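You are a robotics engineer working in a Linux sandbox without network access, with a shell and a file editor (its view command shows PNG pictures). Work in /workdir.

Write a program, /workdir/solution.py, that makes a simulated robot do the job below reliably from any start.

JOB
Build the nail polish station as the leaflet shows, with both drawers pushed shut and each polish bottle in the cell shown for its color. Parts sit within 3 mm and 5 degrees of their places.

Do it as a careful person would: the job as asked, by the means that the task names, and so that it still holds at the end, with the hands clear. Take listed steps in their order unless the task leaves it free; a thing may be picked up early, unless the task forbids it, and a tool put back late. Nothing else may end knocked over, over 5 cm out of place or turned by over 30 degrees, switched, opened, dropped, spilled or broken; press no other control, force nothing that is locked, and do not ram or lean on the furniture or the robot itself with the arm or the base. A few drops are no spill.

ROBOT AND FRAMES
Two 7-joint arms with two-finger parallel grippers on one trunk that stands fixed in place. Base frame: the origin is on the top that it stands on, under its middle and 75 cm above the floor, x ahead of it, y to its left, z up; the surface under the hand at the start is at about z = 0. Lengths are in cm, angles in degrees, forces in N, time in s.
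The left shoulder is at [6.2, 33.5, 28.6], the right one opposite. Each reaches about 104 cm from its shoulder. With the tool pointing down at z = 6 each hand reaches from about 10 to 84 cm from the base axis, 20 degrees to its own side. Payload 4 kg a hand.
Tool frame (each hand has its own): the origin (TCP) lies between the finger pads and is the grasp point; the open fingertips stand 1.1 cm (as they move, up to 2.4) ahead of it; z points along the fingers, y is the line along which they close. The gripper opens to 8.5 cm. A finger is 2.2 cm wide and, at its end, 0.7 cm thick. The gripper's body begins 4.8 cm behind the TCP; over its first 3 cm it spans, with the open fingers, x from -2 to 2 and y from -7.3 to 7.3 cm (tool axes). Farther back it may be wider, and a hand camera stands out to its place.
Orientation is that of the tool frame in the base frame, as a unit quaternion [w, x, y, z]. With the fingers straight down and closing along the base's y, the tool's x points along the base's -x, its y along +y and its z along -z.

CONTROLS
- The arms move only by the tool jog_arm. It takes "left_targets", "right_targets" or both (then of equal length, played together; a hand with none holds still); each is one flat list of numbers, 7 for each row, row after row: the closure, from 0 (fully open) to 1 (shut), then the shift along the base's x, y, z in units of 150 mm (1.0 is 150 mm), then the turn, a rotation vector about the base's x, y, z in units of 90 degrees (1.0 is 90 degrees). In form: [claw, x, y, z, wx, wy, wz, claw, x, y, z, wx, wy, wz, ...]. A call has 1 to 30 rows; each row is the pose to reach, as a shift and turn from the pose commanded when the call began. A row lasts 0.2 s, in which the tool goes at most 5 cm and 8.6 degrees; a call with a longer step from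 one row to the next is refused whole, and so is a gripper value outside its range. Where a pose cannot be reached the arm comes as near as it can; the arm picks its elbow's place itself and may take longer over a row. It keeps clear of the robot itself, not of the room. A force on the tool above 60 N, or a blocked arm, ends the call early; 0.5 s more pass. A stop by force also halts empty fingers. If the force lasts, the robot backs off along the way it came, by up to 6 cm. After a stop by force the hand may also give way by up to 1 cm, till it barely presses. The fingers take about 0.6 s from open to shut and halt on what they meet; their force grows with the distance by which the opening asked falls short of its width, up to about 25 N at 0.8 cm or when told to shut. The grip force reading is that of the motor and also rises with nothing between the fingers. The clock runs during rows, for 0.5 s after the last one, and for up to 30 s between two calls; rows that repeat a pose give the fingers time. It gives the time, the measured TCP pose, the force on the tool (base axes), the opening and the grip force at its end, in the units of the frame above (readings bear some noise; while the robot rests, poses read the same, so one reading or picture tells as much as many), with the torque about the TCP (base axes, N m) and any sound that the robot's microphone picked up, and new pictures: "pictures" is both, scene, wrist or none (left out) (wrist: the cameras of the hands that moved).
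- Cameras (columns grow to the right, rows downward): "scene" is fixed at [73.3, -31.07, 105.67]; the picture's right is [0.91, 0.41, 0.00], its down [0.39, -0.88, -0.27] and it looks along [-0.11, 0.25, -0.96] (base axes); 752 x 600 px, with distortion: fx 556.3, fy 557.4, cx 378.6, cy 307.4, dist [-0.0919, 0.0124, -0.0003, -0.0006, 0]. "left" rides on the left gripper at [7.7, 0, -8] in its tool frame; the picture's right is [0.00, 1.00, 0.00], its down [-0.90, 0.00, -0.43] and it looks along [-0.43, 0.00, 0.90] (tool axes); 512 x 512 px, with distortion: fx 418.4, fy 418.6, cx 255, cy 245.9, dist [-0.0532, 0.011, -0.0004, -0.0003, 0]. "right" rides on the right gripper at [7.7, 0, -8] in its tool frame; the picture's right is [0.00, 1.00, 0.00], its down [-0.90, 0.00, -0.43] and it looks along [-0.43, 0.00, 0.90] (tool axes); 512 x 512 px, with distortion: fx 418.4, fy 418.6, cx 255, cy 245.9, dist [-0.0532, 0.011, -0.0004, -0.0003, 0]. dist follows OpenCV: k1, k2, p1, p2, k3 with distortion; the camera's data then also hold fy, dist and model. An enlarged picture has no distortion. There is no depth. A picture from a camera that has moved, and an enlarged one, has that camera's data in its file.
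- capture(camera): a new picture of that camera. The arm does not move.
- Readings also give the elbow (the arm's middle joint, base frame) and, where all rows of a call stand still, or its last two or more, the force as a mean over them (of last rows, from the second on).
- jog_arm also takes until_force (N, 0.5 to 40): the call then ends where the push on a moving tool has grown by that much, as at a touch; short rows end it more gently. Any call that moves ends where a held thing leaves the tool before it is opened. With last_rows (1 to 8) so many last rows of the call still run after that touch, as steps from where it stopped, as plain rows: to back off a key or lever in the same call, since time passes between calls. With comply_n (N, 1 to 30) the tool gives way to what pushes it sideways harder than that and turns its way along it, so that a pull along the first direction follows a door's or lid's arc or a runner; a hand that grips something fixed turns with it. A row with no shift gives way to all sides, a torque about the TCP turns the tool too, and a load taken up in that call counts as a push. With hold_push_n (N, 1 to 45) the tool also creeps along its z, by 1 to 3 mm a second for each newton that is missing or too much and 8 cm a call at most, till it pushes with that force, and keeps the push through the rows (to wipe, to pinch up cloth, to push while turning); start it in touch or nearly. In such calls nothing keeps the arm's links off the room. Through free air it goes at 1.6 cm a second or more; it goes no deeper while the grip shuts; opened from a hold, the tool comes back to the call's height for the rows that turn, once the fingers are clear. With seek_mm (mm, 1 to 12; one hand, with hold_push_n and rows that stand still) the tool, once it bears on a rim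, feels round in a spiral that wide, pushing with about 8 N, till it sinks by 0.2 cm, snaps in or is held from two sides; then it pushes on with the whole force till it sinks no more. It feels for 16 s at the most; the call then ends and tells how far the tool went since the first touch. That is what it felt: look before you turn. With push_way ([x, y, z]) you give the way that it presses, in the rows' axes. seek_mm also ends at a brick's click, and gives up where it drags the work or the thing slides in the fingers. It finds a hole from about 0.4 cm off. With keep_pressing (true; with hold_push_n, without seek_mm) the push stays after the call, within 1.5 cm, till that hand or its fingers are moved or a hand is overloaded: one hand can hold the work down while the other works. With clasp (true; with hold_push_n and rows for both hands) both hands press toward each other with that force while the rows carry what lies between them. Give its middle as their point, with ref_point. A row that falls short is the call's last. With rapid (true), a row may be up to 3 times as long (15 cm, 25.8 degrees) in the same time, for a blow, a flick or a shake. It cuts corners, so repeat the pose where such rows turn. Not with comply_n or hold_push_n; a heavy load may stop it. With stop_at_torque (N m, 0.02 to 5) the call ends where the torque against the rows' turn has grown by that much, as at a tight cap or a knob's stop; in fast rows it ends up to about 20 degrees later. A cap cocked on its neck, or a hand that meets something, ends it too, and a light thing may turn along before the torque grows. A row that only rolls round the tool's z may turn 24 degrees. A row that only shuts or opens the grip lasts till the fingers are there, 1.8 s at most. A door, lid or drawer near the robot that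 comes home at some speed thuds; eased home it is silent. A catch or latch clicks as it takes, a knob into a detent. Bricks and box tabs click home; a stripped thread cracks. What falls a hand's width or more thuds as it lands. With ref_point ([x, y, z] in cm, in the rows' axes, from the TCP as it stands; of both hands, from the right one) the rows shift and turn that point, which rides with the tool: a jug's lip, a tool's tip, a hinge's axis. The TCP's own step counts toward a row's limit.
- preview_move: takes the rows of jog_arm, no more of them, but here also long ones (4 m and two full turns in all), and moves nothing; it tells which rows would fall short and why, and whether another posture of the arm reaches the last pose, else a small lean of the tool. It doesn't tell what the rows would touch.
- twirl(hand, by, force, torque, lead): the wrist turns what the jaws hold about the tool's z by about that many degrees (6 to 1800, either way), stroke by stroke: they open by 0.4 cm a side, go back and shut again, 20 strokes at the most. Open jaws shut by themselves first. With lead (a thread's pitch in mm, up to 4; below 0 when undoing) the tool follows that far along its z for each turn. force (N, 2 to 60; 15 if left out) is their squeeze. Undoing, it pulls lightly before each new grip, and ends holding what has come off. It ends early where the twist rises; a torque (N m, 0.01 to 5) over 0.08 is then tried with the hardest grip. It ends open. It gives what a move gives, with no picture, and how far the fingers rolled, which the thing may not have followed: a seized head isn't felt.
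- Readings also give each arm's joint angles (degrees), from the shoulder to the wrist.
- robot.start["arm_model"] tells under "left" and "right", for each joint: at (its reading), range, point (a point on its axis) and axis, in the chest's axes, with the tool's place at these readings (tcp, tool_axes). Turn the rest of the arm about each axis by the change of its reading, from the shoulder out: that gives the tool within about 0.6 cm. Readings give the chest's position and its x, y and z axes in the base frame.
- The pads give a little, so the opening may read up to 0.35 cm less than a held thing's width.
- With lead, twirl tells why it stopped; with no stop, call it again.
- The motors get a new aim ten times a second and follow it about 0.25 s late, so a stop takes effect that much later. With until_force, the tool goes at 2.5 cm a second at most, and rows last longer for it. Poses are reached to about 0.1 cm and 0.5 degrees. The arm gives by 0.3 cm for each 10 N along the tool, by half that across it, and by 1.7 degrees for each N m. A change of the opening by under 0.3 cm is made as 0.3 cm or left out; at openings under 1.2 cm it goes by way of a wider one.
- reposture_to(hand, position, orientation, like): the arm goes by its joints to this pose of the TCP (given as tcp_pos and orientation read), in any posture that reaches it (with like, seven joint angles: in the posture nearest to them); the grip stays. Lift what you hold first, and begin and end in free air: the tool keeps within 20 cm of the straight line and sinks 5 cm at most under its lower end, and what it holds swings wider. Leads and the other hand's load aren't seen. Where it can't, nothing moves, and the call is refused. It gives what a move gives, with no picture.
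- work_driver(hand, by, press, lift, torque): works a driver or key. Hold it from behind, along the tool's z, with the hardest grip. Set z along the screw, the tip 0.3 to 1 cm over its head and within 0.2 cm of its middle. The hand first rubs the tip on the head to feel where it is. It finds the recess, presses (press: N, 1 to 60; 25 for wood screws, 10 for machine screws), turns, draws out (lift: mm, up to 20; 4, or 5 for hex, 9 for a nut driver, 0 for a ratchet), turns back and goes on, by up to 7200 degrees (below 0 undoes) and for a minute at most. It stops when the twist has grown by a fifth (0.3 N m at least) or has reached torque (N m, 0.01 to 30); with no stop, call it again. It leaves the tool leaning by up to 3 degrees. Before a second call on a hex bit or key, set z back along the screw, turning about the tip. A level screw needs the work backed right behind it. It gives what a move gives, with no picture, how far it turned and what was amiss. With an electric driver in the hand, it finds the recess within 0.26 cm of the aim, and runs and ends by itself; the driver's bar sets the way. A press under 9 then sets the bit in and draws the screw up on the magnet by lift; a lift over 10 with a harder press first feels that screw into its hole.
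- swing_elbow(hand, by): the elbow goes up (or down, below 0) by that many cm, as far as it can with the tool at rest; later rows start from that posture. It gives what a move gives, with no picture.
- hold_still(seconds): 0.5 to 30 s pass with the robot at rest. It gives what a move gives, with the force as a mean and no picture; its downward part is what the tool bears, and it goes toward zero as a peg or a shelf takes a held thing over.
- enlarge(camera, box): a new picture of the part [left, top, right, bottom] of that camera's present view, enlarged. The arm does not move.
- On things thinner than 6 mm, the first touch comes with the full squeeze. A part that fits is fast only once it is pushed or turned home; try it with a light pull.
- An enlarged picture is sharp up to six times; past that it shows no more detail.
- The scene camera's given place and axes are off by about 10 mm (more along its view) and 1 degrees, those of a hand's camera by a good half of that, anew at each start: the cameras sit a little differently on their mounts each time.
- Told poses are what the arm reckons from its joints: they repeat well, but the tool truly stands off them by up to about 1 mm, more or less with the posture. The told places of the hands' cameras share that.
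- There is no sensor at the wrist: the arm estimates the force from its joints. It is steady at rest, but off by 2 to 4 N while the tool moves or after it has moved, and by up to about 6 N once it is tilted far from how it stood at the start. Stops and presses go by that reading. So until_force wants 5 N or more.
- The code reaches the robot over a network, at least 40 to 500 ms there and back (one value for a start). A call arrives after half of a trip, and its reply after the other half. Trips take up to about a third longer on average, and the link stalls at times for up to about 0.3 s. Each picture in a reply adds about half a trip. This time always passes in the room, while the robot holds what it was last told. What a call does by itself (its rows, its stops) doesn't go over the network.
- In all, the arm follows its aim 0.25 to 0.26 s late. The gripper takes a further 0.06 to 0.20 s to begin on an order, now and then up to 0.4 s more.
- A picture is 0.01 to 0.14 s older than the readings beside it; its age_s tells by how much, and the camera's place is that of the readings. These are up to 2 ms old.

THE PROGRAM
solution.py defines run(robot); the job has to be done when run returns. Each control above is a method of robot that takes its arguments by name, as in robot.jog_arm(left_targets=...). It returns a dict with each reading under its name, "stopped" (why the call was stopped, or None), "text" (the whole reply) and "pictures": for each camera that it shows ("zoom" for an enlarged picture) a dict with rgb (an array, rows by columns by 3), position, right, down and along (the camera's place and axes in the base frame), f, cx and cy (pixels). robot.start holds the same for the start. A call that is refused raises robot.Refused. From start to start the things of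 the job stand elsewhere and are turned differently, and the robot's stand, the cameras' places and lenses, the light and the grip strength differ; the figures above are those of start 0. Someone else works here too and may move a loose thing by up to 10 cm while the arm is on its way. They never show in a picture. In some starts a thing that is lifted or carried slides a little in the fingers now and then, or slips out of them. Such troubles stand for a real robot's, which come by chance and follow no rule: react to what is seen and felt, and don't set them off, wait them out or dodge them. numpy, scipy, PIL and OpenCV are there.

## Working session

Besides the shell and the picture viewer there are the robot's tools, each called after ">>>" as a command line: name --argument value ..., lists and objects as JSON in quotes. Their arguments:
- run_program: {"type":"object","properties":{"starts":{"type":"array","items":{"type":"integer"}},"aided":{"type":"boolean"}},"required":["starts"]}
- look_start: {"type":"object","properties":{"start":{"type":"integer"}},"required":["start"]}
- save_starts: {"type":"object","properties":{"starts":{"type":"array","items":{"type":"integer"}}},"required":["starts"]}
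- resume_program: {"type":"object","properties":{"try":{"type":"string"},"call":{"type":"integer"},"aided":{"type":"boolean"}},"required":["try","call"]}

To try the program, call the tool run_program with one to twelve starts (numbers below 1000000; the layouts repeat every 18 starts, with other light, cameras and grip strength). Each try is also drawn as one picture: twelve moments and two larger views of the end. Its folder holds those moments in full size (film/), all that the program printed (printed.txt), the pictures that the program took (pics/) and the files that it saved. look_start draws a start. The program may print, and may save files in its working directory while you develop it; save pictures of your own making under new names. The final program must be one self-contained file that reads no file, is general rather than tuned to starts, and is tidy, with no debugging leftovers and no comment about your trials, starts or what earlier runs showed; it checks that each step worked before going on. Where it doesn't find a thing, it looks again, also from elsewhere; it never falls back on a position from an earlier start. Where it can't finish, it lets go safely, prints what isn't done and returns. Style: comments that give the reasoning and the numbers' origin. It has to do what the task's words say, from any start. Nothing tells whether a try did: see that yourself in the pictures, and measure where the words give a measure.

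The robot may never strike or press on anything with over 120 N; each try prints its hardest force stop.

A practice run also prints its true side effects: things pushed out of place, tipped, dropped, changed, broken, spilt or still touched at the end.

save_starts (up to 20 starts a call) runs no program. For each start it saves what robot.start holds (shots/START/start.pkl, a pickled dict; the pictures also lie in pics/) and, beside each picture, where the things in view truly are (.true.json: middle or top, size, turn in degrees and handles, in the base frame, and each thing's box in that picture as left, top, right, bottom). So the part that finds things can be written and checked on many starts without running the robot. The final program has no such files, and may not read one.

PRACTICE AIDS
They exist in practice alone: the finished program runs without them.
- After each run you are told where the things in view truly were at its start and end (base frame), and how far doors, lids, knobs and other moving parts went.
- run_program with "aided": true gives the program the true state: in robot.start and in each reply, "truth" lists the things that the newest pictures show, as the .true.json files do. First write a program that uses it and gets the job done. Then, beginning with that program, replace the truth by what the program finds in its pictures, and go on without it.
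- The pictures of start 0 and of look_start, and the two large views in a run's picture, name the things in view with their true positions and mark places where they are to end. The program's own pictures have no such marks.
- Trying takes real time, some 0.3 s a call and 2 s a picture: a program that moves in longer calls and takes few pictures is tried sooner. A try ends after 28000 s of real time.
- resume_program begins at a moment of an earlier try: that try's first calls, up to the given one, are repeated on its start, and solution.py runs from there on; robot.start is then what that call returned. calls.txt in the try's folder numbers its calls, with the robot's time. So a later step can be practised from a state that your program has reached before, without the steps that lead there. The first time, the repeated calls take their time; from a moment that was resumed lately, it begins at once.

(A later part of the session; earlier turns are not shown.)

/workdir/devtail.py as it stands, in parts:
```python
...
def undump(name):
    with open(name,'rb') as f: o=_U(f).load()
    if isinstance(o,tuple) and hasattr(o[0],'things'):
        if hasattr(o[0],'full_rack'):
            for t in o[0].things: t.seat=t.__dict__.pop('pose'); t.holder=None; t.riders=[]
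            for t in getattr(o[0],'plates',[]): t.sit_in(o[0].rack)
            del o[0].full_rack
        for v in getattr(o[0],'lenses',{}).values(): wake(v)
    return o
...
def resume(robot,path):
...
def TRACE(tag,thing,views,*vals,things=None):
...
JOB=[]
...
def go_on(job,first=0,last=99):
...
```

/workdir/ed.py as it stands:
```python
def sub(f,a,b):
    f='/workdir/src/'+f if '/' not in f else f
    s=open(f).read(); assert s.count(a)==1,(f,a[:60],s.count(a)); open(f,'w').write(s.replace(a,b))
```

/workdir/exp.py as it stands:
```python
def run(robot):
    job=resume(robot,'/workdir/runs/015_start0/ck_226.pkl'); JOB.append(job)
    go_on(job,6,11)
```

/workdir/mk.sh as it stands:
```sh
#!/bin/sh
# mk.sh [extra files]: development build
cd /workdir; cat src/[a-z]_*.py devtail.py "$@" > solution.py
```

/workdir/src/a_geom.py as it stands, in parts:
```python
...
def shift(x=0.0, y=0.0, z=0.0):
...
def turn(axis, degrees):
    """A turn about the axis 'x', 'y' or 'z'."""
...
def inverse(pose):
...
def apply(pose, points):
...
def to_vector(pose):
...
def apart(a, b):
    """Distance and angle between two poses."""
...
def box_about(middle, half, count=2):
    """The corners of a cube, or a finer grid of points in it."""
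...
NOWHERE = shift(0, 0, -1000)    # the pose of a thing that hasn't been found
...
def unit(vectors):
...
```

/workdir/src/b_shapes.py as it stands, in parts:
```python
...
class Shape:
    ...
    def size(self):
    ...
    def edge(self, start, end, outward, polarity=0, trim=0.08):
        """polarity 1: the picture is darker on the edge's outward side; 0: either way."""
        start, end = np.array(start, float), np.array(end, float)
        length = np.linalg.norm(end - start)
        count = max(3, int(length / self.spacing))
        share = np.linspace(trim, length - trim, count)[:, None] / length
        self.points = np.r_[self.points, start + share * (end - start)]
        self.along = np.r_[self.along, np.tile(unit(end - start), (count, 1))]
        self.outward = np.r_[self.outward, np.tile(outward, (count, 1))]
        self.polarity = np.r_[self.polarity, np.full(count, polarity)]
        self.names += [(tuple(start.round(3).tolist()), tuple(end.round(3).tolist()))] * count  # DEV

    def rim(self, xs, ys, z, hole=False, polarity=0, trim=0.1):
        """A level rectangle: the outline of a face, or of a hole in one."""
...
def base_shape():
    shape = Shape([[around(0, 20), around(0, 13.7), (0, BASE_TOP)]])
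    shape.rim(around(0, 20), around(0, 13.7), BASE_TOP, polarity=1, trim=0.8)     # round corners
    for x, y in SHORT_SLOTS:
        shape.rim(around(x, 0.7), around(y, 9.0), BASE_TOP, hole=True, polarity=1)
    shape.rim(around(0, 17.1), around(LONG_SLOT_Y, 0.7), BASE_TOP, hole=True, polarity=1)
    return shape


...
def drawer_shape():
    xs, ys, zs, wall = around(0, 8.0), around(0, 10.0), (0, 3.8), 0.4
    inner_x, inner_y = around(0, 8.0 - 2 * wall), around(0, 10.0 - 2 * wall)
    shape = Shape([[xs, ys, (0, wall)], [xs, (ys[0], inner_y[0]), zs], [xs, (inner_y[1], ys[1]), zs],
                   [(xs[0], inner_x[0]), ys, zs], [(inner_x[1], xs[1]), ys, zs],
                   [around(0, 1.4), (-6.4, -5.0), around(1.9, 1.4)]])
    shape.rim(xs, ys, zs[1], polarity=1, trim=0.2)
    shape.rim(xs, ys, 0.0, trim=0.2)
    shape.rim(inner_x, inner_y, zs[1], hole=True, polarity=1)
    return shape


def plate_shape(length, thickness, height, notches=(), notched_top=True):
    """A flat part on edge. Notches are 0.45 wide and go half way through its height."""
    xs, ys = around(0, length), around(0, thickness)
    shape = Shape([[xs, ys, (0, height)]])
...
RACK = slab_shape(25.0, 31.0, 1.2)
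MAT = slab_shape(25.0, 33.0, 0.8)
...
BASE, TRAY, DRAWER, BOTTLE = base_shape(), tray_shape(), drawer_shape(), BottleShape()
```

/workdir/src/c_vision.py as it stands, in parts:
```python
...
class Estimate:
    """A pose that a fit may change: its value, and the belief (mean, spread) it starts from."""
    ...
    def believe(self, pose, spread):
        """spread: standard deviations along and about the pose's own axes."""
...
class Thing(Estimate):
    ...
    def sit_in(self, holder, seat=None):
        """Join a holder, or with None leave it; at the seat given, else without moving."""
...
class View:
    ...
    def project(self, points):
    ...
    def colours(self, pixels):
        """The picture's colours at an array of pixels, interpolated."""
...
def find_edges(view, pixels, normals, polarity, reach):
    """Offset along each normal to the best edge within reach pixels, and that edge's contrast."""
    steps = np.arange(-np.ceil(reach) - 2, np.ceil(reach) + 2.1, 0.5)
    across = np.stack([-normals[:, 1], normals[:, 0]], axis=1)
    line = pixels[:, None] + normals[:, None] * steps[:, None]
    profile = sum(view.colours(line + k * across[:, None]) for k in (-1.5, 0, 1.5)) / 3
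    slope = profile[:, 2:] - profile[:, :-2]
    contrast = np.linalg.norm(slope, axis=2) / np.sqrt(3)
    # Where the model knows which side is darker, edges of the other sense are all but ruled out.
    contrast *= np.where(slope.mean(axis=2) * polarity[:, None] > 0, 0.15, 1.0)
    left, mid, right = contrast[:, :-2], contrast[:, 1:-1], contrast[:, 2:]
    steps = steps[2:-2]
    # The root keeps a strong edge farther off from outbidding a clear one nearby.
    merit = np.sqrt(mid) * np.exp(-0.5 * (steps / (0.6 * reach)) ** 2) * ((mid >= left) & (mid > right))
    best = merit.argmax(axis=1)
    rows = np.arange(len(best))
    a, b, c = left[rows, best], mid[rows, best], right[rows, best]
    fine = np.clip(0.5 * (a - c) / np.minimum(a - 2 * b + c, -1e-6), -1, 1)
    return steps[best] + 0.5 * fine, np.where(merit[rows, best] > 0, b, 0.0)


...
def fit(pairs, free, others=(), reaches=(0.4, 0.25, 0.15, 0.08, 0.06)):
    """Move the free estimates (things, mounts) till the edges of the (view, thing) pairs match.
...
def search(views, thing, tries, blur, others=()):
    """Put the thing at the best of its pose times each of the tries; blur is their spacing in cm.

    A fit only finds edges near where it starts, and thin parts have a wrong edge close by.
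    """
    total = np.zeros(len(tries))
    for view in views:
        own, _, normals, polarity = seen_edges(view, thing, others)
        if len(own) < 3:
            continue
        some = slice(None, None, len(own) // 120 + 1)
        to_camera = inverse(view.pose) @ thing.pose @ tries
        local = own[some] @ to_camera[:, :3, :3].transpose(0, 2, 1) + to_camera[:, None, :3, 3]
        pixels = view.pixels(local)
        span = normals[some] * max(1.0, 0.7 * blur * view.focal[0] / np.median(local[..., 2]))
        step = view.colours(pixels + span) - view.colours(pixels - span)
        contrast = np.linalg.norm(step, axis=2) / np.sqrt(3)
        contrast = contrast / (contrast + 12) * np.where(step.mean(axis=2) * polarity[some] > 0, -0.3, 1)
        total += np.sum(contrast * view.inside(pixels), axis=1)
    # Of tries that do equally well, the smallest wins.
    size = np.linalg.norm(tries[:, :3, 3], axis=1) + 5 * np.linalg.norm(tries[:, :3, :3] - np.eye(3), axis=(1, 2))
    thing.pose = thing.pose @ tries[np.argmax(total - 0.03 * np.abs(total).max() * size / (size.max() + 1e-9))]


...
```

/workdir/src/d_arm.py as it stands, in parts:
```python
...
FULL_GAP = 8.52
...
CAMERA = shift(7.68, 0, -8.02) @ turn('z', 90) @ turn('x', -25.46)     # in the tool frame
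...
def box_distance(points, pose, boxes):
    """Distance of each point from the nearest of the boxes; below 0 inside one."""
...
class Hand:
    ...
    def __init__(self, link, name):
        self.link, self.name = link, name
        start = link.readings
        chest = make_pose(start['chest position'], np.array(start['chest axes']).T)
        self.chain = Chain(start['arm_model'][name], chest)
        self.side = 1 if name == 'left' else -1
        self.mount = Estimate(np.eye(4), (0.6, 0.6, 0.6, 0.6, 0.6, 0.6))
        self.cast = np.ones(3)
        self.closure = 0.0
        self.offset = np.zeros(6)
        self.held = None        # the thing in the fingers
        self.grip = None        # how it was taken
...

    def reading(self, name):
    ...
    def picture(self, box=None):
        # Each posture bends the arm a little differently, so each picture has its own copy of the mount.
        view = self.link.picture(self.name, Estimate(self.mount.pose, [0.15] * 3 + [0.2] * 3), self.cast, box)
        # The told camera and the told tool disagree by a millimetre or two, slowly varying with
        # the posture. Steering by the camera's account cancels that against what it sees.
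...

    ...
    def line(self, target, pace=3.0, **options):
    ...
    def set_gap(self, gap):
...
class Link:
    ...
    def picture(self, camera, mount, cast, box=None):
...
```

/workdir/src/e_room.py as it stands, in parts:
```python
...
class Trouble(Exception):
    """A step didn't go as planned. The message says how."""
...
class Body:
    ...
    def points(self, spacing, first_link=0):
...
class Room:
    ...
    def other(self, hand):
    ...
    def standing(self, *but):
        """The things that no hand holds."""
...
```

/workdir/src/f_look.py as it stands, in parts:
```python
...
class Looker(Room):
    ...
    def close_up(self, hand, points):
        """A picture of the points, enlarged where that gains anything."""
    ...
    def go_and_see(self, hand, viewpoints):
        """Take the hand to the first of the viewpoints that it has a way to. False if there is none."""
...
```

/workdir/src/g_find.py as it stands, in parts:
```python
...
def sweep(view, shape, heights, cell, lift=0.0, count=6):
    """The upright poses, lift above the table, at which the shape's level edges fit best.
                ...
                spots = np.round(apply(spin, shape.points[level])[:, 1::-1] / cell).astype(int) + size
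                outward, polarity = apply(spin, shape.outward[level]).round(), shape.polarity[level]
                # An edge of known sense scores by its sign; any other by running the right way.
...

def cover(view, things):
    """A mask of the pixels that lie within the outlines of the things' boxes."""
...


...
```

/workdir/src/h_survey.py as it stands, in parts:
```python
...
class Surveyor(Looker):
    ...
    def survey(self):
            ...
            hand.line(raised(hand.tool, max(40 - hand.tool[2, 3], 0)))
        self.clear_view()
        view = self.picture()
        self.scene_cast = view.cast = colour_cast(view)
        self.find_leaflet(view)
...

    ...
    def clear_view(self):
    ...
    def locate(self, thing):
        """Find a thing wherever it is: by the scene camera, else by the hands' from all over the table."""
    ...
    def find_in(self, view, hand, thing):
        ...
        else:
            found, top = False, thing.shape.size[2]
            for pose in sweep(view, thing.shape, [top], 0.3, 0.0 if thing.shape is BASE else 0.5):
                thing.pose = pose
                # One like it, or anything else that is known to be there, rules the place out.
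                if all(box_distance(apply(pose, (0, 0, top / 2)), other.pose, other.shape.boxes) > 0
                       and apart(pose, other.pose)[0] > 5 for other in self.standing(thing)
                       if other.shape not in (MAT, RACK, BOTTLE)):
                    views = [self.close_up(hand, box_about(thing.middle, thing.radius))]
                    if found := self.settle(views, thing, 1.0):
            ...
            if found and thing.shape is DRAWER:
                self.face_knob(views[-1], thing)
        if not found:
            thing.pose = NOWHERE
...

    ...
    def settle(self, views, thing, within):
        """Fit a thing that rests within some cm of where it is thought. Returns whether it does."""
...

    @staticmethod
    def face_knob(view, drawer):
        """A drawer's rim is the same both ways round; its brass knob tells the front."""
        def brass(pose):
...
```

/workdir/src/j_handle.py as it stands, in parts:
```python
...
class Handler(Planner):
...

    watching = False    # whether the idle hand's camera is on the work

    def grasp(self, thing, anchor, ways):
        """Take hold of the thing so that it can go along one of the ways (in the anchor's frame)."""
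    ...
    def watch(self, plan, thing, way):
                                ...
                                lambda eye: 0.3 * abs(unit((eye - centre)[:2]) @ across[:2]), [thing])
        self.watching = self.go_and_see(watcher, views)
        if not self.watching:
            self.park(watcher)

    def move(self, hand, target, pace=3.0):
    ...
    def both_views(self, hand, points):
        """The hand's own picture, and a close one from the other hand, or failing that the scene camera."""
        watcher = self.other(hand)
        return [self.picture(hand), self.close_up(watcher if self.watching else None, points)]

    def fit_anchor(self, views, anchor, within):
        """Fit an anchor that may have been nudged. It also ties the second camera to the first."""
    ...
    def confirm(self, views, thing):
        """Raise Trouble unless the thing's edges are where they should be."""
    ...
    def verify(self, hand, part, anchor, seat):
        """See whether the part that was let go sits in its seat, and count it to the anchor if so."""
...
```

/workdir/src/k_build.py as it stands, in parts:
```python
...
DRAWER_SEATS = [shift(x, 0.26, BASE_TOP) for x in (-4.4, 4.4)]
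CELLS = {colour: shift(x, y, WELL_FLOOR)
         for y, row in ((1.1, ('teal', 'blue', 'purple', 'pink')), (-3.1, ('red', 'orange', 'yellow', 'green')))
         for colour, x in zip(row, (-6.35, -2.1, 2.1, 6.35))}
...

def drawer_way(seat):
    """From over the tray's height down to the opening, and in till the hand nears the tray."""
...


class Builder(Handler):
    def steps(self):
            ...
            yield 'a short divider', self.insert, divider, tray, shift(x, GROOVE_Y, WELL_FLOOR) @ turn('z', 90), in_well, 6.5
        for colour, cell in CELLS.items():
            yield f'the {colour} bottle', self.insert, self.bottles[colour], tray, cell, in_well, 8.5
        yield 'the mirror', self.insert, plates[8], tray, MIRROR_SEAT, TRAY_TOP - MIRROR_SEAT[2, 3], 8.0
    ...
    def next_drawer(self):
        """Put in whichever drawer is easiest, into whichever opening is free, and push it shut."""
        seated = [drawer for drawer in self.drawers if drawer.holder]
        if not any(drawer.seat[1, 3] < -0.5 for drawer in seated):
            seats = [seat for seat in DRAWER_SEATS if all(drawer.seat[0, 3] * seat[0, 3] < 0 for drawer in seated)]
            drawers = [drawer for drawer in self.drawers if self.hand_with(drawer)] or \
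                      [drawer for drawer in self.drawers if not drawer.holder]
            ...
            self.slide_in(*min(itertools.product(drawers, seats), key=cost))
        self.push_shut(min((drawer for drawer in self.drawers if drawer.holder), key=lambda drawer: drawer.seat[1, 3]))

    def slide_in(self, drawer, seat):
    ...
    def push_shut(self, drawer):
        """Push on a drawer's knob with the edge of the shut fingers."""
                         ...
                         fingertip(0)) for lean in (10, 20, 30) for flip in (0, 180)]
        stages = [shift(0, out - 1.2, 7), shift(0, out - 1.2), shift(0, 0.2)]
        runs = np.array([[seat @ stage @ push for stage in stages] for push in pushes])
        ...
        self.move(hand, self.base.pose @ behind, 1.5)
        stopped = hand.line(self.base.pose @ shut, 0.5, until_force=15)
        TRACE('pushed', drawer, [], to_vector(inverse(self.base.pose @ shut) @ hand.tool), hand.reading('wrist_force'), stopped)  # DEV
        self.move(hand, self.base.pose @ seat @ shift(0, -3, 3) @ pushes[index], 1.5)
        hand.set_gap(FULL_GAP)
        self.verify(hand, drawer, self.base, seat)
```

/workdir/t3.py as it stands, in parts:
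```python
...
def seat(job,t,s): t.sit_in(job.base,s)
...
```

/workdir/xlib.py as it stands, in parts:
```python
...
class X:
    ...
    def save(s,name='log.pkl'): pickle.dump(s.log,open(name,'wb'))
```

View /workdir/v/knob.png

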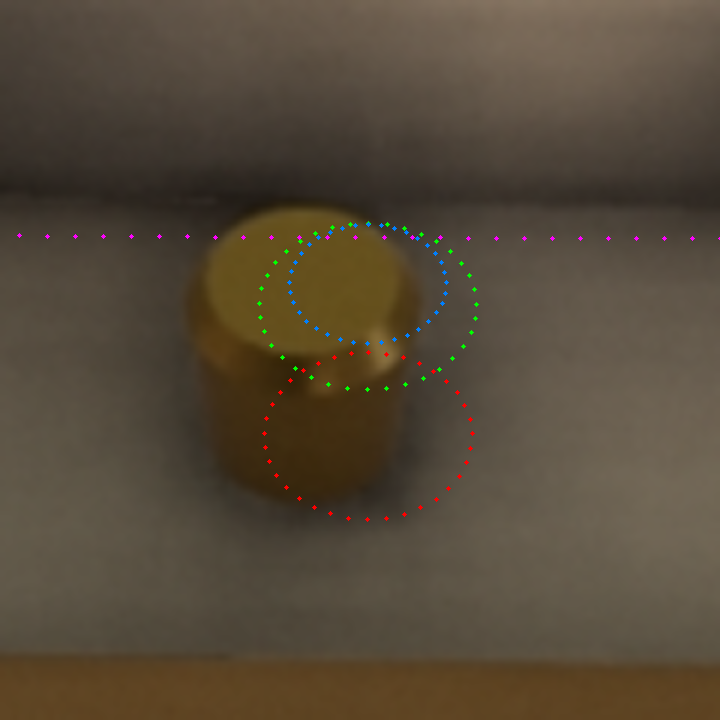

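```bash
cd /workdir; python - <<'E'
from ed import sub
sub('b_shapes.py','''    shape.rim(xs, ys, 0.0, trim=0.2)
    shape.rim(inner_x, inner_y, zs[1], hole=True, polarity=1)
''','''    shape.rim(inner_x, inner_y, zs[1], hole=True, polarity=1)
    shape.rim(xs, ys, 0.12, trim=0.2)       # rounded off, so the shadow begins a little way up
    ring = np.array([(np.cos(angle), 0, np.sin(angle)) for angle in np.radians(np.arange(0, 361, 45))])
    for a, b in zip(ring, ring[1:]):
        shape.edge((0, -6.35, 1.9) + 0.76 * a, (0, -6.35, 1.9) + 0.76 * b, unit(a + b))
    shape.screens = shape.boxes[:-1]        # the knob's box would hide the knob's own rim
''')
sub('d_arm.py','''        # Each posture bends the arm a little differently, so each picture has its own copy of the mount.
        view = self.link.picture(self.name, Estimate(self.mount.pose, [0.15] * 3 + [0.2] * 3), self.cast, box)
''','''        # Each posture bends the arm a little differently, so each has its own copy of the mount.
        if np.abs(self.joints - self.posture).max() > 0.3:
            self.posture, self.bent = self.joints, self.mount
        self.bent = Estimate(self.bent.pose, [0.15] * 3 + [0.2] * 3)
        view = self.link.picture(self.name, self.bent, self.cast, box)
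''')
sub('d_arm.py','''        self.cast = np.ones(3)
''','''        self.posture, self.bent = np.zeros(7), self.mount
        self.cast = np.ones(3)
''')
f='h_survey.py'
sub(f,'''        self.clear_view()
        last, thing.pose = thing.middle, NOWHERE
''','''        if thing.holder:
            return self.locate(thing.holder)
        self.clear_view()
        if thing.shape is not BOTTLE and thing.pose is not NOWHERE:
            if self.settle([self.close_up(None, box_about(thing.middle, thing.radius + 2))], thing, 1.5):
                return
        last, thing.pose = thing.middle, NOWHERE
''')
sub(f,'''            found, top = False, thing.shape.size[2]
            for pose in sweep(view, thing.shape, [top], 0.3, 0.0 if thing.shape is BASE else 0.5):
                thing.pose = pose
                # One like it, or anything else that is known to be there, rules the place out.
                if all(box_distance(apply(pose, (0, 0, top / 2)), other.pose, other.shape.boxes) > 0
                       and apart(pose, other.pose)[0] > 5 for other in self.standing(thing)
                       if other.shape not in (MAT, RACK, BOTTLE)):
''','''            # Once the tray is on the base, it is the tray that shows from above.
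            roof = next((rider for rider in thing.riders if rider.shape is TRAY), thing)
            lift = roof.seat[2, 3] if roof.holder else 0.0 if thing.shape in (BASE, RACK) else 0.5
            found, top = False, roof.shape.size[2]
            for pose in sweep(view, roof.shape, [top], 0.3, lift):
                roof.pose = pose
                # One like it, or anything else that is known to be there, rules the place out.
                if all(box_distance(apply(pose, (0, 0, top / 2)), other.pose, other.shape.boxes) > 0
                       and apart(pose, other.pose)[0] > 5 for other in self.standing(thing)
                       if other.shape not in (MAT, RACK, BOTTLE) and not other.holder):
''')
f='k_build.py'
sub(f,'''        seated = [drawer for drawer in self.drawers if drawer.holder]
        if not any(drawer.seat[1, 3] < -0.5 for drawer in seated):
            seats = [seat for seat in DRAWER_SEATS if all(drawer.seat[0, 3] * seat[0, 3] < 0 for drawer in seated)]
''','''        seated = [drawer for drawer in self.drawers if drawer.holder]
        if all(is_shut(drawer) for drawer in seated):
            seats = [seat for seat in DRAWER_SEATS if all(drawer.seat[0, 3] * seat[0, 3] < 0 for drawer in seated)]
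''')
sub(f,'''        self.push_shut(min((drawer for drawer in self.drawers if drawer.holder), key=lambda drawer: drawer.seat[1, 3]))
''','''        self.push_shut(next(drawer for drawer in self.drawers if drawer.holder and not is_shut(drawer)))
''')
sub(f,'''def drawer_way(seat):''','''def is_shut(drawer):
    return drawer.seat[1, 3] == DRAWER_SEATS[0][1, 3]


def drawer_way(seat):''')
sub(f,'''        self.verify(hand, drawer, self.base, seat)
''','''        before = drawer.seat
        drawer.sit_in(None, self.base.pose @ seat)
        try:
            views = self.both_views(hand, np.r_[drawer.corners, self.tray.corners])
            self.fit_anchor(views, self.base, 0.8)
            drawer.pose = self.base.pose @ seat
            search(views, drawer, np.array([shift(0, -y) for y in np.arange(0, 6, 0.1)]), 0.1, self.things)
            drawer.believe(drawer.pose, (0.1, 0.5, 0.05, 0.3, 0.3, 1))
            fit([(view, thing) for view in views for thing in (drawer, self.base)], [drawer, self.base, views[1].mount],
                self.things, (0.3, 0.2, 0.12, 0.08))
            out = (inverse(self.base.pose @ seat) @ drawer.pose)[1, 3]
            TRACE('shut', drawer, views, to_vector(inverse(self.base.pose @ seat) @ drawer.pose), things=[drawer, self.base])  # DEV
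            self.confirm(views, drawer)
            before = seat if out > -0.25 else seat @ shift(0, out - 0.5)
        finally:
            drawer.sit_in(self.base, before)
        if not is_shut(drawer):
            raise Trouble('the drawer is not shut yet')
''')
s=open('devtail.py').read()
s=s.replace("        for v in getattr(o[0],'lenses'","        for h in o[0].hands:\n            if not hasattr(h,'bent'): h.posture,h.bent=np.zeros(7),h.mount\n        for v in getattr(o[0],'lenses'")
open('devtail.py','w').write(s)
E
./mk.sh exp.py
```

```text
(no output)
```

>>> resume_program --try "015_start0" --call 226 --aided true

```text
start 0: the program ran to its end; ended at 519 s after 76 calls; force stops 0; side effects: none; picture: runs/018_start0/film.png
truly, at the start (base frame, cm): station base middle [51.5, -2.4, 0.9], turned -82.0 degrees; short panel middle [51.8, -43.0, 3.1], turned 90.0 degrees; short panel middle [51.8, -35.0, 3.1], turned 90.0 degrees; short panel middle [51.8, -27.0, 3.1], turned 90.0 degrees; long panel middle [43.5, -33.0, 3.1], turned 90.0 degrees; bamboo tray middle [38.2, 23.0, 2.8], turned 90.0 degrees; small drawer middle [51.7, 17.0, 2.7], turned 90.0 degrees; small drawer middle [53.0, 36.7, 2.6], turned 6.0 degrees; long divider middle [39.5, -33.0, 1.9], turned 90.0 degrees; short divider middle [51.8, -39.0, 1.9], turned 90.0 degrees; short divider middle [51.8, -31.0, 1.9], turned 90.0 degrees; short divider middle [51.8, -23.0, 1.9], turned 90.0 degrees; polish bottle middle [61.1, -27.3, 4.8], turned -125.0 degrees; polish bottle middle [61.5, 32.0, 4.4], turned 90.0 degrees; polish bottle middle [61.5, 20.0, 4.4], turned 90.0 degrees; polish bottle middle [52.8, -49.7, 3.6], turned -80.0 degrees
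truly, at the end (base frame, cm): station base middle [51.5, -2.4, 0.9], turned -82.0 degrees; short panel middle [53.0, -11.0, 3.5], turned 98.0 degrees; short panel middle [50.4, 6.4, 3.5], turned 98.0 degrees; short panel middle [51.6, -2.3, 3.5], turned 99.0 degrees; bamboo tray middle [52.2, -2.2, 7.8], turned -81.0 degrees; small drawer middle [50.4, 2.0, 3.7], turned -82.0 degrees; small drawer middle [53.0, 36.7, 2.6], turned 6.0 degrees; long divider middle [39.5, -33.0, 1.9], turned 90.0 degrees; short divider middle [51.8, -39.0, 1.9], turned 90.0 degrees; short divider middle [51.8, -31.0, 1.9], turned 90.0 degrees; short divider middle [51.8, -23.0, 1.9], turned 90.0 degrees; polish bottle middle [61.1, -27.3, 4.8], turned -125.0 degrees; polish bottle middle [61.5, 32.0, 4.4], turned 90.0 degrees; polish bottle middle [61.5, 20.0, 4.4], turned 90.0 degrees; polish bottle middle [52.8, -49.7, 3.6], turned -80.0 degrees; polish bottle middle [61.5, 26.0, 4.4], turned 90.0 degrees
the drawer is not where it should show in the pictures
the drawer is not shut yet
the drawer is not shut yet
the drawer is not shut yet
the drawer is not shut yet
the drawer is not shut yet
FAILED 6 a drawer the drawer is not shut yet
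real 140 cpu 5
```

```bash
cd /workdir; cut -c1-200 runs/018_start0/trace.txt | grep -v CK| head -24; ls runs/018_start0/tr | tr '\n' ' '; cd runs/018_start0/tr; python -c "
import glob
from PIL import Image
f=sorted(glob.glob('*shut*'))[:2]
o=Image.new('RGB',(1024,1024))
for k,n in enumerate(f): o.paste(Image.open(n),(0,512*k))
o.save('/workdir/v/a.jpg')"
```

```text
1 c226 t381 push drawer 0.3 1 left
2 c232 t391 pushed drawer [0.4 -0.02 -0.03 -0.18 0.16 0.27] [-7.8 -2.5 2.9] None
3 c236 t394 shut drawer [-0.19 -3.7 0.03 0.03 0.24 -0.69]
4 c236 t394 confirm drawer [0.31 0.35] [163 114]
5 c236 t394 trouble  the drawer is not where it should show in the pictures
7 c241 t412 settle base 0.82 1042
8 c241 t412 push drawer 0.59 0 right
9 c246 t425 pushed drawer [-0.18 -0.07 -0.02 -0.11 -0.14 -0.04] [-5.4 -0.1 0.8] None
10 c250 t428 shut drawer [0.03 -0.61 -0.03 -0.58 -0.1 -0.29]
11 c250 t428 confirm drawer [0.75 0] [24 0]
12 c250 t428 trouble  the drawer is not shut yet
14 c254 t437 settle base 0.95 907
15 c254 t437 push drawer 0.57 0 right
16 c259 t448 pushed drawer [-0.1 0.04 -0.05 0.24 -0.44 0.1] [-5.5 -1.1 -0.8] None
17 c263 t451 shut drawer [-0 -0.58 -0.01 -0.06 -0.02 0.07]
18 c263 t451 confirm drawer [0.96 0] [24 0]
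19 c263 t451 trouble  the drawer is not shut yet
21 c267 t459 settle base 0.94 907
22 c267 t459 push drawer 0.56 0 right
23 c272 t470 pushed drawer [-0.15 0.02 -0.05 0.25 -0.41 0.03] [-5.6 -2 1.8] None
24 c276 t473 shut drawer [0.02 -0.65 -0.04 -0.66 -0.09 -0.29]
25 c276 t473 confirm drawer [0.83 0] [24 0]
26 c276 t473 trouble  the drawer is not shut yet
28 c280 t482 settle base 0.95 907
003_shut.jpg 007_settle.jpg 010_shut.jpg 014_settle.jpg 017_shut.jpg 021_settle.jpg 024_shut.jpg 028_settle.jpg 031_shut.jpg 035_settle.jpg 038_shut.jpg 
```

View /workdir/v/a.jpg

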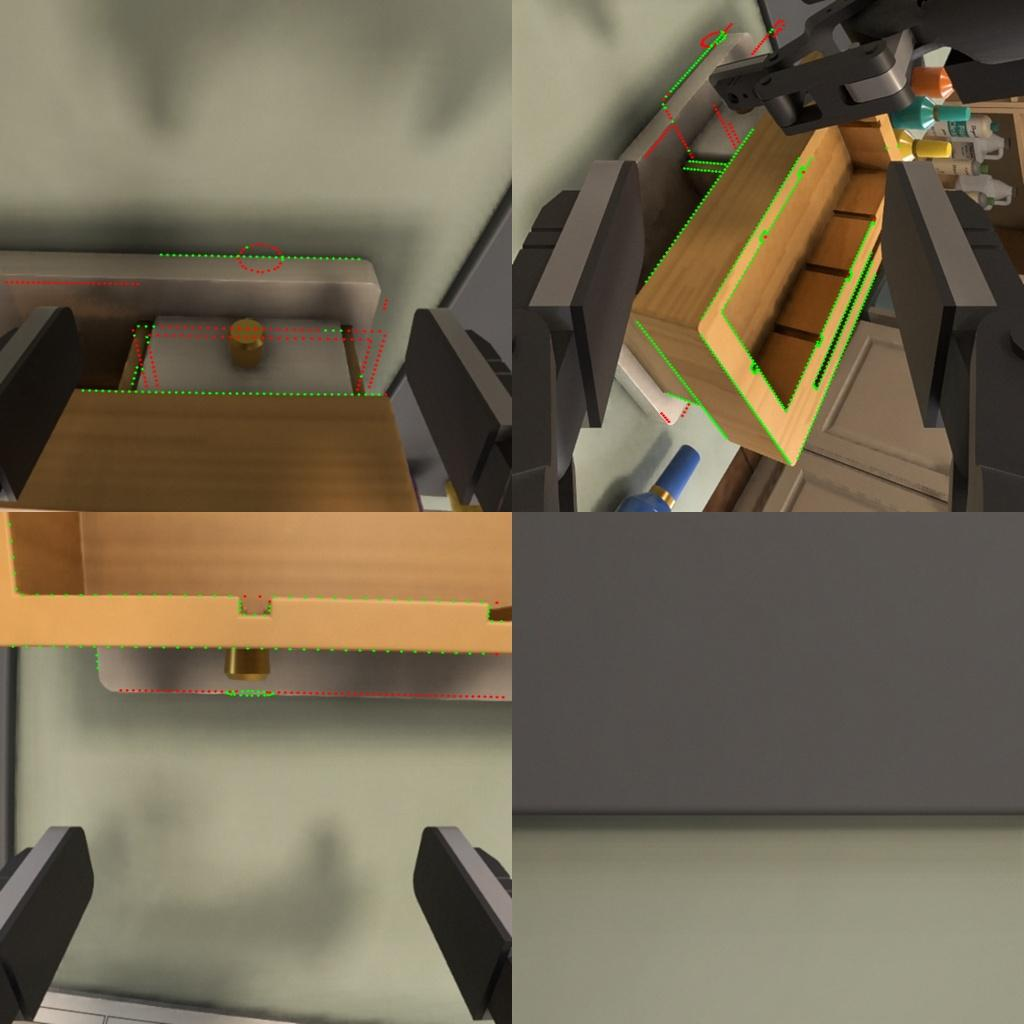

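```bash
cd /workdir; python - <<'E'
from ed import sub
f='k_build.py'
s=open('src/'+f).read()
a=s.index("        stopped = hand.line(self.base.pose @ shut")
s=s[:a]+'''        stopped = hand.line(self.base.pose @ shut, 0.5, until_force=15)
        reached = hand.tool @ inverse(pushes[index])    # the drawer is at least this far in
        TRACE('pushed', drawer, [], to_vector(inverse(self.base.pose @ shut) @ hand.tool), hand.reading('wrist_force'), stopped)  # DEV
        self.move(hand, self.base.pose @ seat @ shift(0, -3, 3) @ pushes[index], 1.5)
        hand.set_gap(FULL_GAP)
        drawer.seat = seat @ shift(0, -0.01)
        views = self.both_views(hand, self.base.corners)
        self.fit_anchor(views, self.base, 1.0)
        # Measured against the station as it stands now, since a drawer that jams takes the station along.
        out = (inverse(self.base.pose @ seat) @ reached)[1, 3]
        TRACE('shut', drawer, views, out, brass(views[0], self.base.pose @ seat), things=[self.base])  # DEV
        if out < -0.45 or brass(views[0], self.base.pose @ seat) < 0.2:
            drawer.seat = seat @ shift(0, min(out, 0) - 1)
            raise Trouble('the drawer is not shut yet')
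        drawer.seat = seat


'''
s=s.replace("shift(0, 0.2)]","shift(0, 0.35)]")
open('src/'+f,'w').write(s)
f='h_survey.py'
s=open('src/'+f).read()
a=s.index("    @staticmethod\n    def face_knob")
s=s[:a].rstrip()+'\n\n\n'
s=s.replace('''                self.face_knob(views[-1], thing)
''','''                # A drawer's rim is the same both ways round; its knob tells the front.
                thing.pose = max(thing.pose, thing.pose @ turn('z', 180), key=functools.partial(brass, views[-1]))
''')
open('src/'+f,'w').write(s)
sub('g_find.py','''def cover(view, things):''','''def brass(view, drawer):
    """How much of the knob's place, for a drawer at that pose, has the colour of brass."""
    red, green, blue = (view.colours(view.project(apply(drawer, box_about((0, -5.9, 2.0), 0.4, 5)))) * view.cast + 10).T
    # Greener than bamboo, which may stand right beside it.
    return np.mean((green > 1.35 * blue) & (red > green) & (red < 1.35 * green))


def cover(view, things):''')
f='j_handle.py'
sub(f,'''    watching = False    # whether the idle hand's camera is on the work

''','')
sub(f,'''        self.watching = self.go_and_see(watcher, views)
        if not self.watching:
''','''        if not self.go_and_see(watcher, views):
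''')
sub(f,'''        return [self.picture(hand), self.close_up(watcher if self.watching else None, points)]
''','''        x, y, depth = apply(inverse(watcher.tool @ CAMERA), points.mean(axis=0))
        watching = depth < 45 and max(abs(x), abs(y)) < 0.5 * depth
        return [self.picture(hand), self.close_up(watcher if watching else None, points)]
''')
sub('c_vision.py','''    contrast *= np.where(slope.mean(axis=2) * polarity[:, None] > 0, 0.15, 1.0)''','''    contrast *= 1 - 0.85 * np.maximum(np.sign(slope.mean(axis=2)) * polarity[:, None], 0)''')
sub('c_vision.py','''np.where(step.mean(axis=2) * polarity[some] > 0, -0.3, 1)''','''(1 - 1.3 * np.maximum(np.sign(step.mean(axis=2)) * polarity[some], 0))''')
sub('g_find.py','''.round(), shape.polarity[level]''','''.round(), np.sign(shape.polarity[level])''')
sub('b_shapes.py','''BASE_TOP, polarity=1, trim=0.8)     # round corners''','''BASE_TOP, polarity=0.5, trim=0.8)   # round corners''')
sub('b_shapes.py','''"""polarity 1: the picture is darker on the edge's outward side; 0: either way."""''','''"""polarity 1: the picture is darker on the edge's outward side; 0.5: mostly so; 0: either way."""''')
E
./mk.sh exp.py
```

```text
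(no output)
```

>>> resume_program --try "015_start0" --call 226 --aided true

```text
start 0: the program ran to its end; ended at 640 s after 196 calls; force stops 0; side effects: none; picture: runs/019_start0/film.png
truly, at the start (base frame, cm): station base middle [51.5, -2.4, 0.9], turned -82.0 degrees; short panel middle [51.8, -43.0, 3.1], turned 90.0 degrees; short panel middle [51.8, -35.0, 3.1], turned 90.0 degrees; short panel middle [51.8, -27.0, 3.1], turned 90.0 degrees; long panel middle [43.5, -33.0, 3.1], turned 90.0 degrees; bamboo tray middle [38.2, 23.0, 2.8], turned 90.0 degrees; small drawer middle [51.7, 17.0, 2.7], turned 90.0 degrees; small drawer middle [53.0, 36.7, 2.6], turned 6.0 degrees; long divider middle [39.5, -33.0, 1.9], turned 90.0 degrees; short divider middle [51.8, -39.0, 1.9], turned 90.0 degrees; short divider middle [51.8, -31.0, 1.9], turned 90.0 degrees; short divider middle [51.8, -23.0, 1.9], turned 90.0 degrees; polish bottle middle [61.1, -27.3, 4.8], turned -125.0 degrees; polish bottle middle [61.5, 32.0, 4.4], turned 90.0 degrees; polish bottle middle [61.5, 20.0, 4.4], turned 90.0 degrees; polish bottle middle [52.8, -49.7, 3.6], turned -80.0 degrees
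truly, at the end (base frame, cm): station base middle [51.5, -2.4, 0.9], turned -82.0 degrees; short panel middle [52.9, -11.0, 3.5], turned 98.0 degrees; short panel middle [50.4, 6.4, 3.5], turned 99.0 degrees; bamboo tray middle [52.1, -2.2, 7.8], turned -82.0 degrees; small drawer middle [50.3, 2.0, 3.7], turned -82.0 degrees; small drawer middle [51.6, -6.7, 3.7], turned -82.0 degrees; long divider middle [51.1, -2.4, 8.3], turned 98.0 degrees; short divider middle [51.8, -6.6, 8.3], turned 99.0 degrees; short divider middle [51.1, -2.4, 8.3], turned 99.0 degrees; short divider middle [50.5, 1.9, 8.3], turned 99.0 degrees; polish bottle middle [61.1, -27.3, 4.8], turned -125.0 degrees; polish bottle middle [61.5, 32.0, 4.4], turned 90.0 degrees; polish bottle middle [61.5, 20.0, 4.4], turned 90.0 degrees; polish bottle middle [52.8, -49.7, 3.6], turned -80.0 degrees; polish bottle middle [61.5, 26.0, 4.4], turned 90.0 degrees; polish bottle middle [62.4, -14.4, 1.7], turned 0.0 degrees
real 464 cpu 32
```

```bash
cd /workdir; grep -E " (plan|lower|home|seek|enter|within|pushed|shut|verify|trouble|aim|CK  [0-9])" runs/019_start0/trace.txt | cut -c1-150
python - <<'E'
from ed import sub
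sub('k_build.py','''        for colour, cell in CELLS.items():
''','''        for colour, cell in CELLS.items():
''')
E
cat > exp.py <<'E'
def run(robot):
    job=resume(robot,'/workdir/runs/019_start0/ck_422.pkl'); JOB.append(job)
    go_on(job,12)
E
./mk.sh exp.py; ls runs/019_start0/ck_4*
```

```text
2 c232 t391 pushed drawer [0.54 0 -0.1 -0.32 0.38 0.17] [-8.9 -1.4 3.9] None
3 c236 t394 shut drawer -0.31 1.0
4 c236 t394 CK  6 a drawer
5 c236 t394 plan drawer left [-3.8 -2.9 3.92 -127.28 127.28 0] 0 0.24
18 c259 t426 aim drawer 2 [0.04 0.13]
22 c262 t429 enter drawer [0.03 -1.36 0.06 2.13 -0.43 -0.35] [-2.1 -2.2 1.7] stopped in row 9 (left hand): the force on the tool changed by as much as
26 c270 t437 aim drawer 5 [0.05 -0.07]
30 c273 t439 enter drawer [0.03 -1.38 0.11 1.65 -0.04 -0.22] [-1.7 0.2 0.6] stopped in row 10 (left hand): the force on the tool changed by as much as
34 c278 t445 aim drawer 2 [0.05 0.08]
38 c281 t447 enter drawer [0.02 -1.39 0.06 1.98 -0.32 -0.7] [-1.7 -0.8 3.3] stopped in row 8 (left hand): the force on the tool changed by as much as 
42 c286 t453 aim drawer 2 [0.01 0.03]
46 c289 t456 enter drawer [0.24 -0.15 0.1 2.37 -0.31 -0.91] [-4.5 -3.5 3.3] None
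50 c292 t460 within drawer [0.22 -0.04 0.12 2.41 -0.37 -1.23] [-2.3 -3.4 3.5] None
52 c300 t476 pushed drawer [0.34 -0.06 -0.06 -0.06 0.38 0.13] [-6.5 -2.1 1.9] None
53 c304 t479 shut drawer 0.38 1.0
54 c304 t479 CK  7 a drawer
55 c304 t479 plan long divider left [7.02 0 3.65 -0 -144 -0] 1 7.64
66 c326 t520 aim long divider 2 [0.04 0.07]
67 c327 t523 lower long divider [-0.03 -0 -3.34 0.11 0.06 0.08] -0.0 [0.3 0.7 8] None
71 c329 t523 home long divider 0.12 0.37 [-0.11 0.04 0.14 -0.05 1.54 0.05]
75 c338 t532 aim long divider 5 [0.05 -0.05]
76 c339 t535 lower long divider [0.02 0.03 -3.25 -0 0.12 -0.19] 0.04 [-0.1 -1.4 6.1] None
80 c341 t535 home long divider 0.07 0.02 [-0.07 0.01 -0.05 0.11 0.45 0.09]
81 c345 t539 verify long divider 0.06 -0.0 [-0.05 -0.02 -0.01 -0.02 0.05 -0]
84 c345 t539 CK  8 the long divider
85 c345 t539 plan short divider right [-2.1 0 3.72 0 180 0] 1 1.41
96 c369 t572 aim short divider 5 [0.08 0.12]
97 c370 t575 lower short divider [-0.01 -0.04 -3.26 0.12 -0.19 -0.09] 0.08 [-3.1 -0.6 5.8] None
101 c372 t575 home short divider 0.05 0.08 [0.02 -0.03 0.03 -0.04 -0.63 -0.23]
102 c376 t580 verify short divider 0.04 0.02 [0 -0.02 0.01 -0.02 -0.08 0.28]
105 c376 t580 CK  9 a short divider
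106 c376 t580 plan short divider right [-2.1 0 3.72 0 180 0] 1 1.36
117 c392 t599 aim short divider 1 [0.03 -0.02]
118 c393 t602 lower short divider [-0.02 -0.02 -3.28 -0.04 0.04 -0.03] 0.03 [-1.7 -0.3 3.5] None
122 c395 t602 home short divider 0.18 0.05 [0.17 -0.02 0.01 0.04 -0.45 -0.14]
123 c399 t607 verify short divider 0.05 -0.0 [-0 0.01 -0.01 0.13 -0.02 0.45]
126 c399 t607 CK  10 a short divider
127 c399 t607 plan short divider right [2.1 -0 3.72 -180 0 0] 0 1.39
138 c415 t629 aim short divider 0 [0.04 0.46]
139 c416 t634 lower short divider [0.01 -0.02 -3.74 0.07 -0.25 0.05] 0.09 [-0.9 1.4 5.3] None
143 c418 t634 home short divider 0.05 0.07 [0 0.02 0.02 0.09 0.69 -0.16]
144 c422 t640 verify short divider 0.03 -0.0 [-0 0.01 -0.02 0.16 -0.19 0.29]
147 c422 t640 CK  11 a short divider
runs/019_start0/ck_412.pkl
runs/019_start0/ck_422.pkl
```

>>> resume_program --try "019_start0" --call 422 --aided true

```text
start 0: the program crashed; ended at 651 s after 5 calls; force stops 0; side effects: none; picture: runs/020_start0/film.png
truly, at the start (base frame, cm): station base middle [51.5, -2.4, 0.9], turned -82.0 degrees; short panel middle [51.8, -43.0, 3.1], turned 90.0 degrees; short panel middle [51.8, -35.0, 3.1], turned 90.0 degrees; short panel middle [51.8, -27.0, 3.1], turned 90.0 degrees; long panel middle [43.5, -33.0, 3.1], turned 90.0 degrees; bamboo tray middle [38.2, 23.0, 2.8], turned 90.0 degrees; small drawer middle [51.7, 17.0, 2.7], turned 90.0 degrees; small drawer middle [53.0, 36.7, 2.6], turned 6.0 degrees; long divider middle [39.5, -33.0, 1.9], turned 90.0 degrees; short divider middle [51.8, -39.0, 1.9], turned 90.0 degrees; short divider middle [51.8, -31.0, 1.9], turned 90.0 degrees; short divider middle [51.8, -23.0, 1.9],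 turned 90.0 degrees; polish bottle middle [61.1, -27.3, 4.8], turned -125.0 degrees; polish bottle middle [61.5, 32.0, 4.4], turned 90.0 degrees; polish bottle middle [61.5, 20.0, 4.4], turned 90.0 degrees; polish bottle middle [52.8, -49.7, 3.6], turned -80.0 degrees
truly, at the end (base frame, cm): station base middle [51.5, -2.4, 0.9], turned -82.0 degrees; short panel middle [52.9, -11.1, 3.5], turned 98.0 degrees; short panel middle [50.3, 6.4, 3.5], turned 98.0 degrees; long panel middle [57.0, -1.6, 3.5], turned 99.0 degrees; bamboo tray middle [52.1, -2.3, 7.8], turned -81.0 degrees; small drawer middle [50.4, 2.0, 3.7], turned -82.0 degrees; small drawer middle [51.7, -6.7, 3.7], turned -81.0 degrees; long divider middle [51.1, -2.4, 8.3], turned 98.0 degrees; short divider middle [51.8, -6.6, 8.3], turned 99.0 degrees; short divider middle [51.1, -2.5, 8.3], turned 99.0 degrees; short divider middle [50.5, 1.8, 8.3], turned 98.0 degrees; polish bottle middle [61.5, 32.0, 4.4], turned 90.0 degrees; polish bottle middle [61.5, 20.0, 4.4], turned 90.0 degrees; polish bottle middle [52.8, -49.7, 3.6], turned -80.0 degrees; polish bottle middle [61.5, 26.0, 4.4], turned 90.0 degrees; polish bottle middle [62.4, -14.4, 1.7], turned 0.0 degrees
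unc 'multiply' output from dtype('float64') to dtype('bool') with casting rule 'same_kind'

During handling of the above exception, another exception occurred:

Traceback (most recent call last):
  File "solution.py", line 2192, in run
    go_on(job,12)
    ~~~~~^^^^^^^^
  File "solution.py", line 2187, in go_on
    job.persist(step,*args); checkpoint(job,'%d %s'%(k,what))
    ~~~~~~~~~~~^^^^^^^^^^^^
  File "solution.py", line 1938, in persist
    return step(*arguments)
  File "solution.py", line 1828, in insert
    hand, (_, _, seat) = self.bring(part, anchor, ways)
                         ~~~~~~~~~~^^^^^^^^^^^^^^^^^^^^
  File "solution.py", line 1815, in bring
    plan = self.grasp(part, anchor, ways)
  File "solution.py", line 1645, in grasp
    if self.approach(plan, thing):
       ~~~~~~~~~~~~~^^^^^^^^^^^^^
  File "solution.py", line 1666, in approach
    if not self.refit(hand, thing):
           ~~~~~~~~~~^^^^^^^^^^^^^
  File "solution.py", line 1713, in refit
    TRACE('refit', thing, [view], found)  # DEV
    ~~~~~^^^^^^^^^^^^^^^^^^^^^^^^^^^^^^^
  File "solution.py", line 2167, in TRACE
    with open('trace.txt','a') as f: print(NT[0],'c%d'%CALLS[0],'t%d'%(JOB[0].link.readings['time_s'] if JOB else 0),tag,thing.name if thing else '',*[np.round(v,2) if not isinstance(v,(str,type(None))) else v for v in vals],file=f)
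                                                                                                                                                       ~~~~~~~~^^^^^
numpy._core._exceptions._UFuncOutputCastingError: Cannot cast ufunc 'multiply' output from dtype('float64') to dtype('bool') with casting rule 'same_kind'
```

```bash
cd /workdir; sed -i 's/if not isinstance(v,(str,type(None))) else v/if not isinstance(v,(str,type(None),bool,np.bool_)) else v/' devtail.py; ./mk.sh exp.py
cat > cat.py <<'E'
import sys
from PIL import Image
f=sys.argv[1:]; ims=[Image.open(n) for n in f]
W=1536 if len(ims)>2 else 1024
sc=0.75 if len(ims)>2 else 1
ims=[i.resize((int(i.width*sc),int(i.height*sc))) for i in ims]
x=y=h=0; pos=[]
for i in ims:
    if x+i.width>W and x: x=0;y+=h;h=0
    pos.append((x,y)); x+=i.width; h=max(h,i.height)
o=Image.new('RGB',(max(p[0]+i.width for p,i in zip(pos,ims)),y+h))
for p,i in zip(pos,ims): o.paste(i,p)
o.save('/workdir/v/a.jpg',quality=88)
E
ls runs/019_start0/tr | head -8; sed -n 10,22p runs/019_start0/trace.txt | cut -c1-150; cd runs/019_start0/tr; python ../../../cat.py 011_measure.jpg 015_measure.jpg 019_measure.jpg 043_measure.jpg
```

```text
003_shut.jpg
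006_settle.jpg
008_settle.jpg
011_measure.jpg
015_measure.jpg
019_measure.jpg
023_measure.jpg
027_measure.jpg
10 c247 t411 grip drawer 0.4 0.4
11 c253 t419 measure drawer [-0.11 -0 0.14 -0.27 -0.99 -0.52] [-0.07 0 0.03 -0.05 -0.09 0.08]
12 c253 t419 confirm drawer [0.64 0.98] [107 309]
13 c253 t419 confirm base [0.55 0.76] [94 421]
14 c254 t421 CK  over drawer
15 c257 t423 measure drawer [-0.09 0.02 0.09 0.09 -0.8 -0.47] [0.05 -0.12 -0.03 0.11 -0.06 0.13]
16 c257 t423 confirm drawer [0.63 0.86] [107 311]
17 c257 t423 confirm base [0 0.88] [0 521]
18 c259 t426 aim drawer 2 [0.04 0.13]
19 c262 t429 measure drawer [-0.02 0.01 -0.01 0.49 -3.1 0.03] [0.06 -0.05 0.01 0.02 -0.01 0.1]
20 c262 t429 confirm drawer [0.67 0.79] [107 266]
21 c262 t429 confirm base [0 0.88] [0 510]
22 c262 t429 enter drawer [0.03 -1.36 0.06 2.13 -0.43 -0.35] [-2.1 -2.2 1.7] stopped in row 9 (left hand): the force on the tool changed by as much as
```

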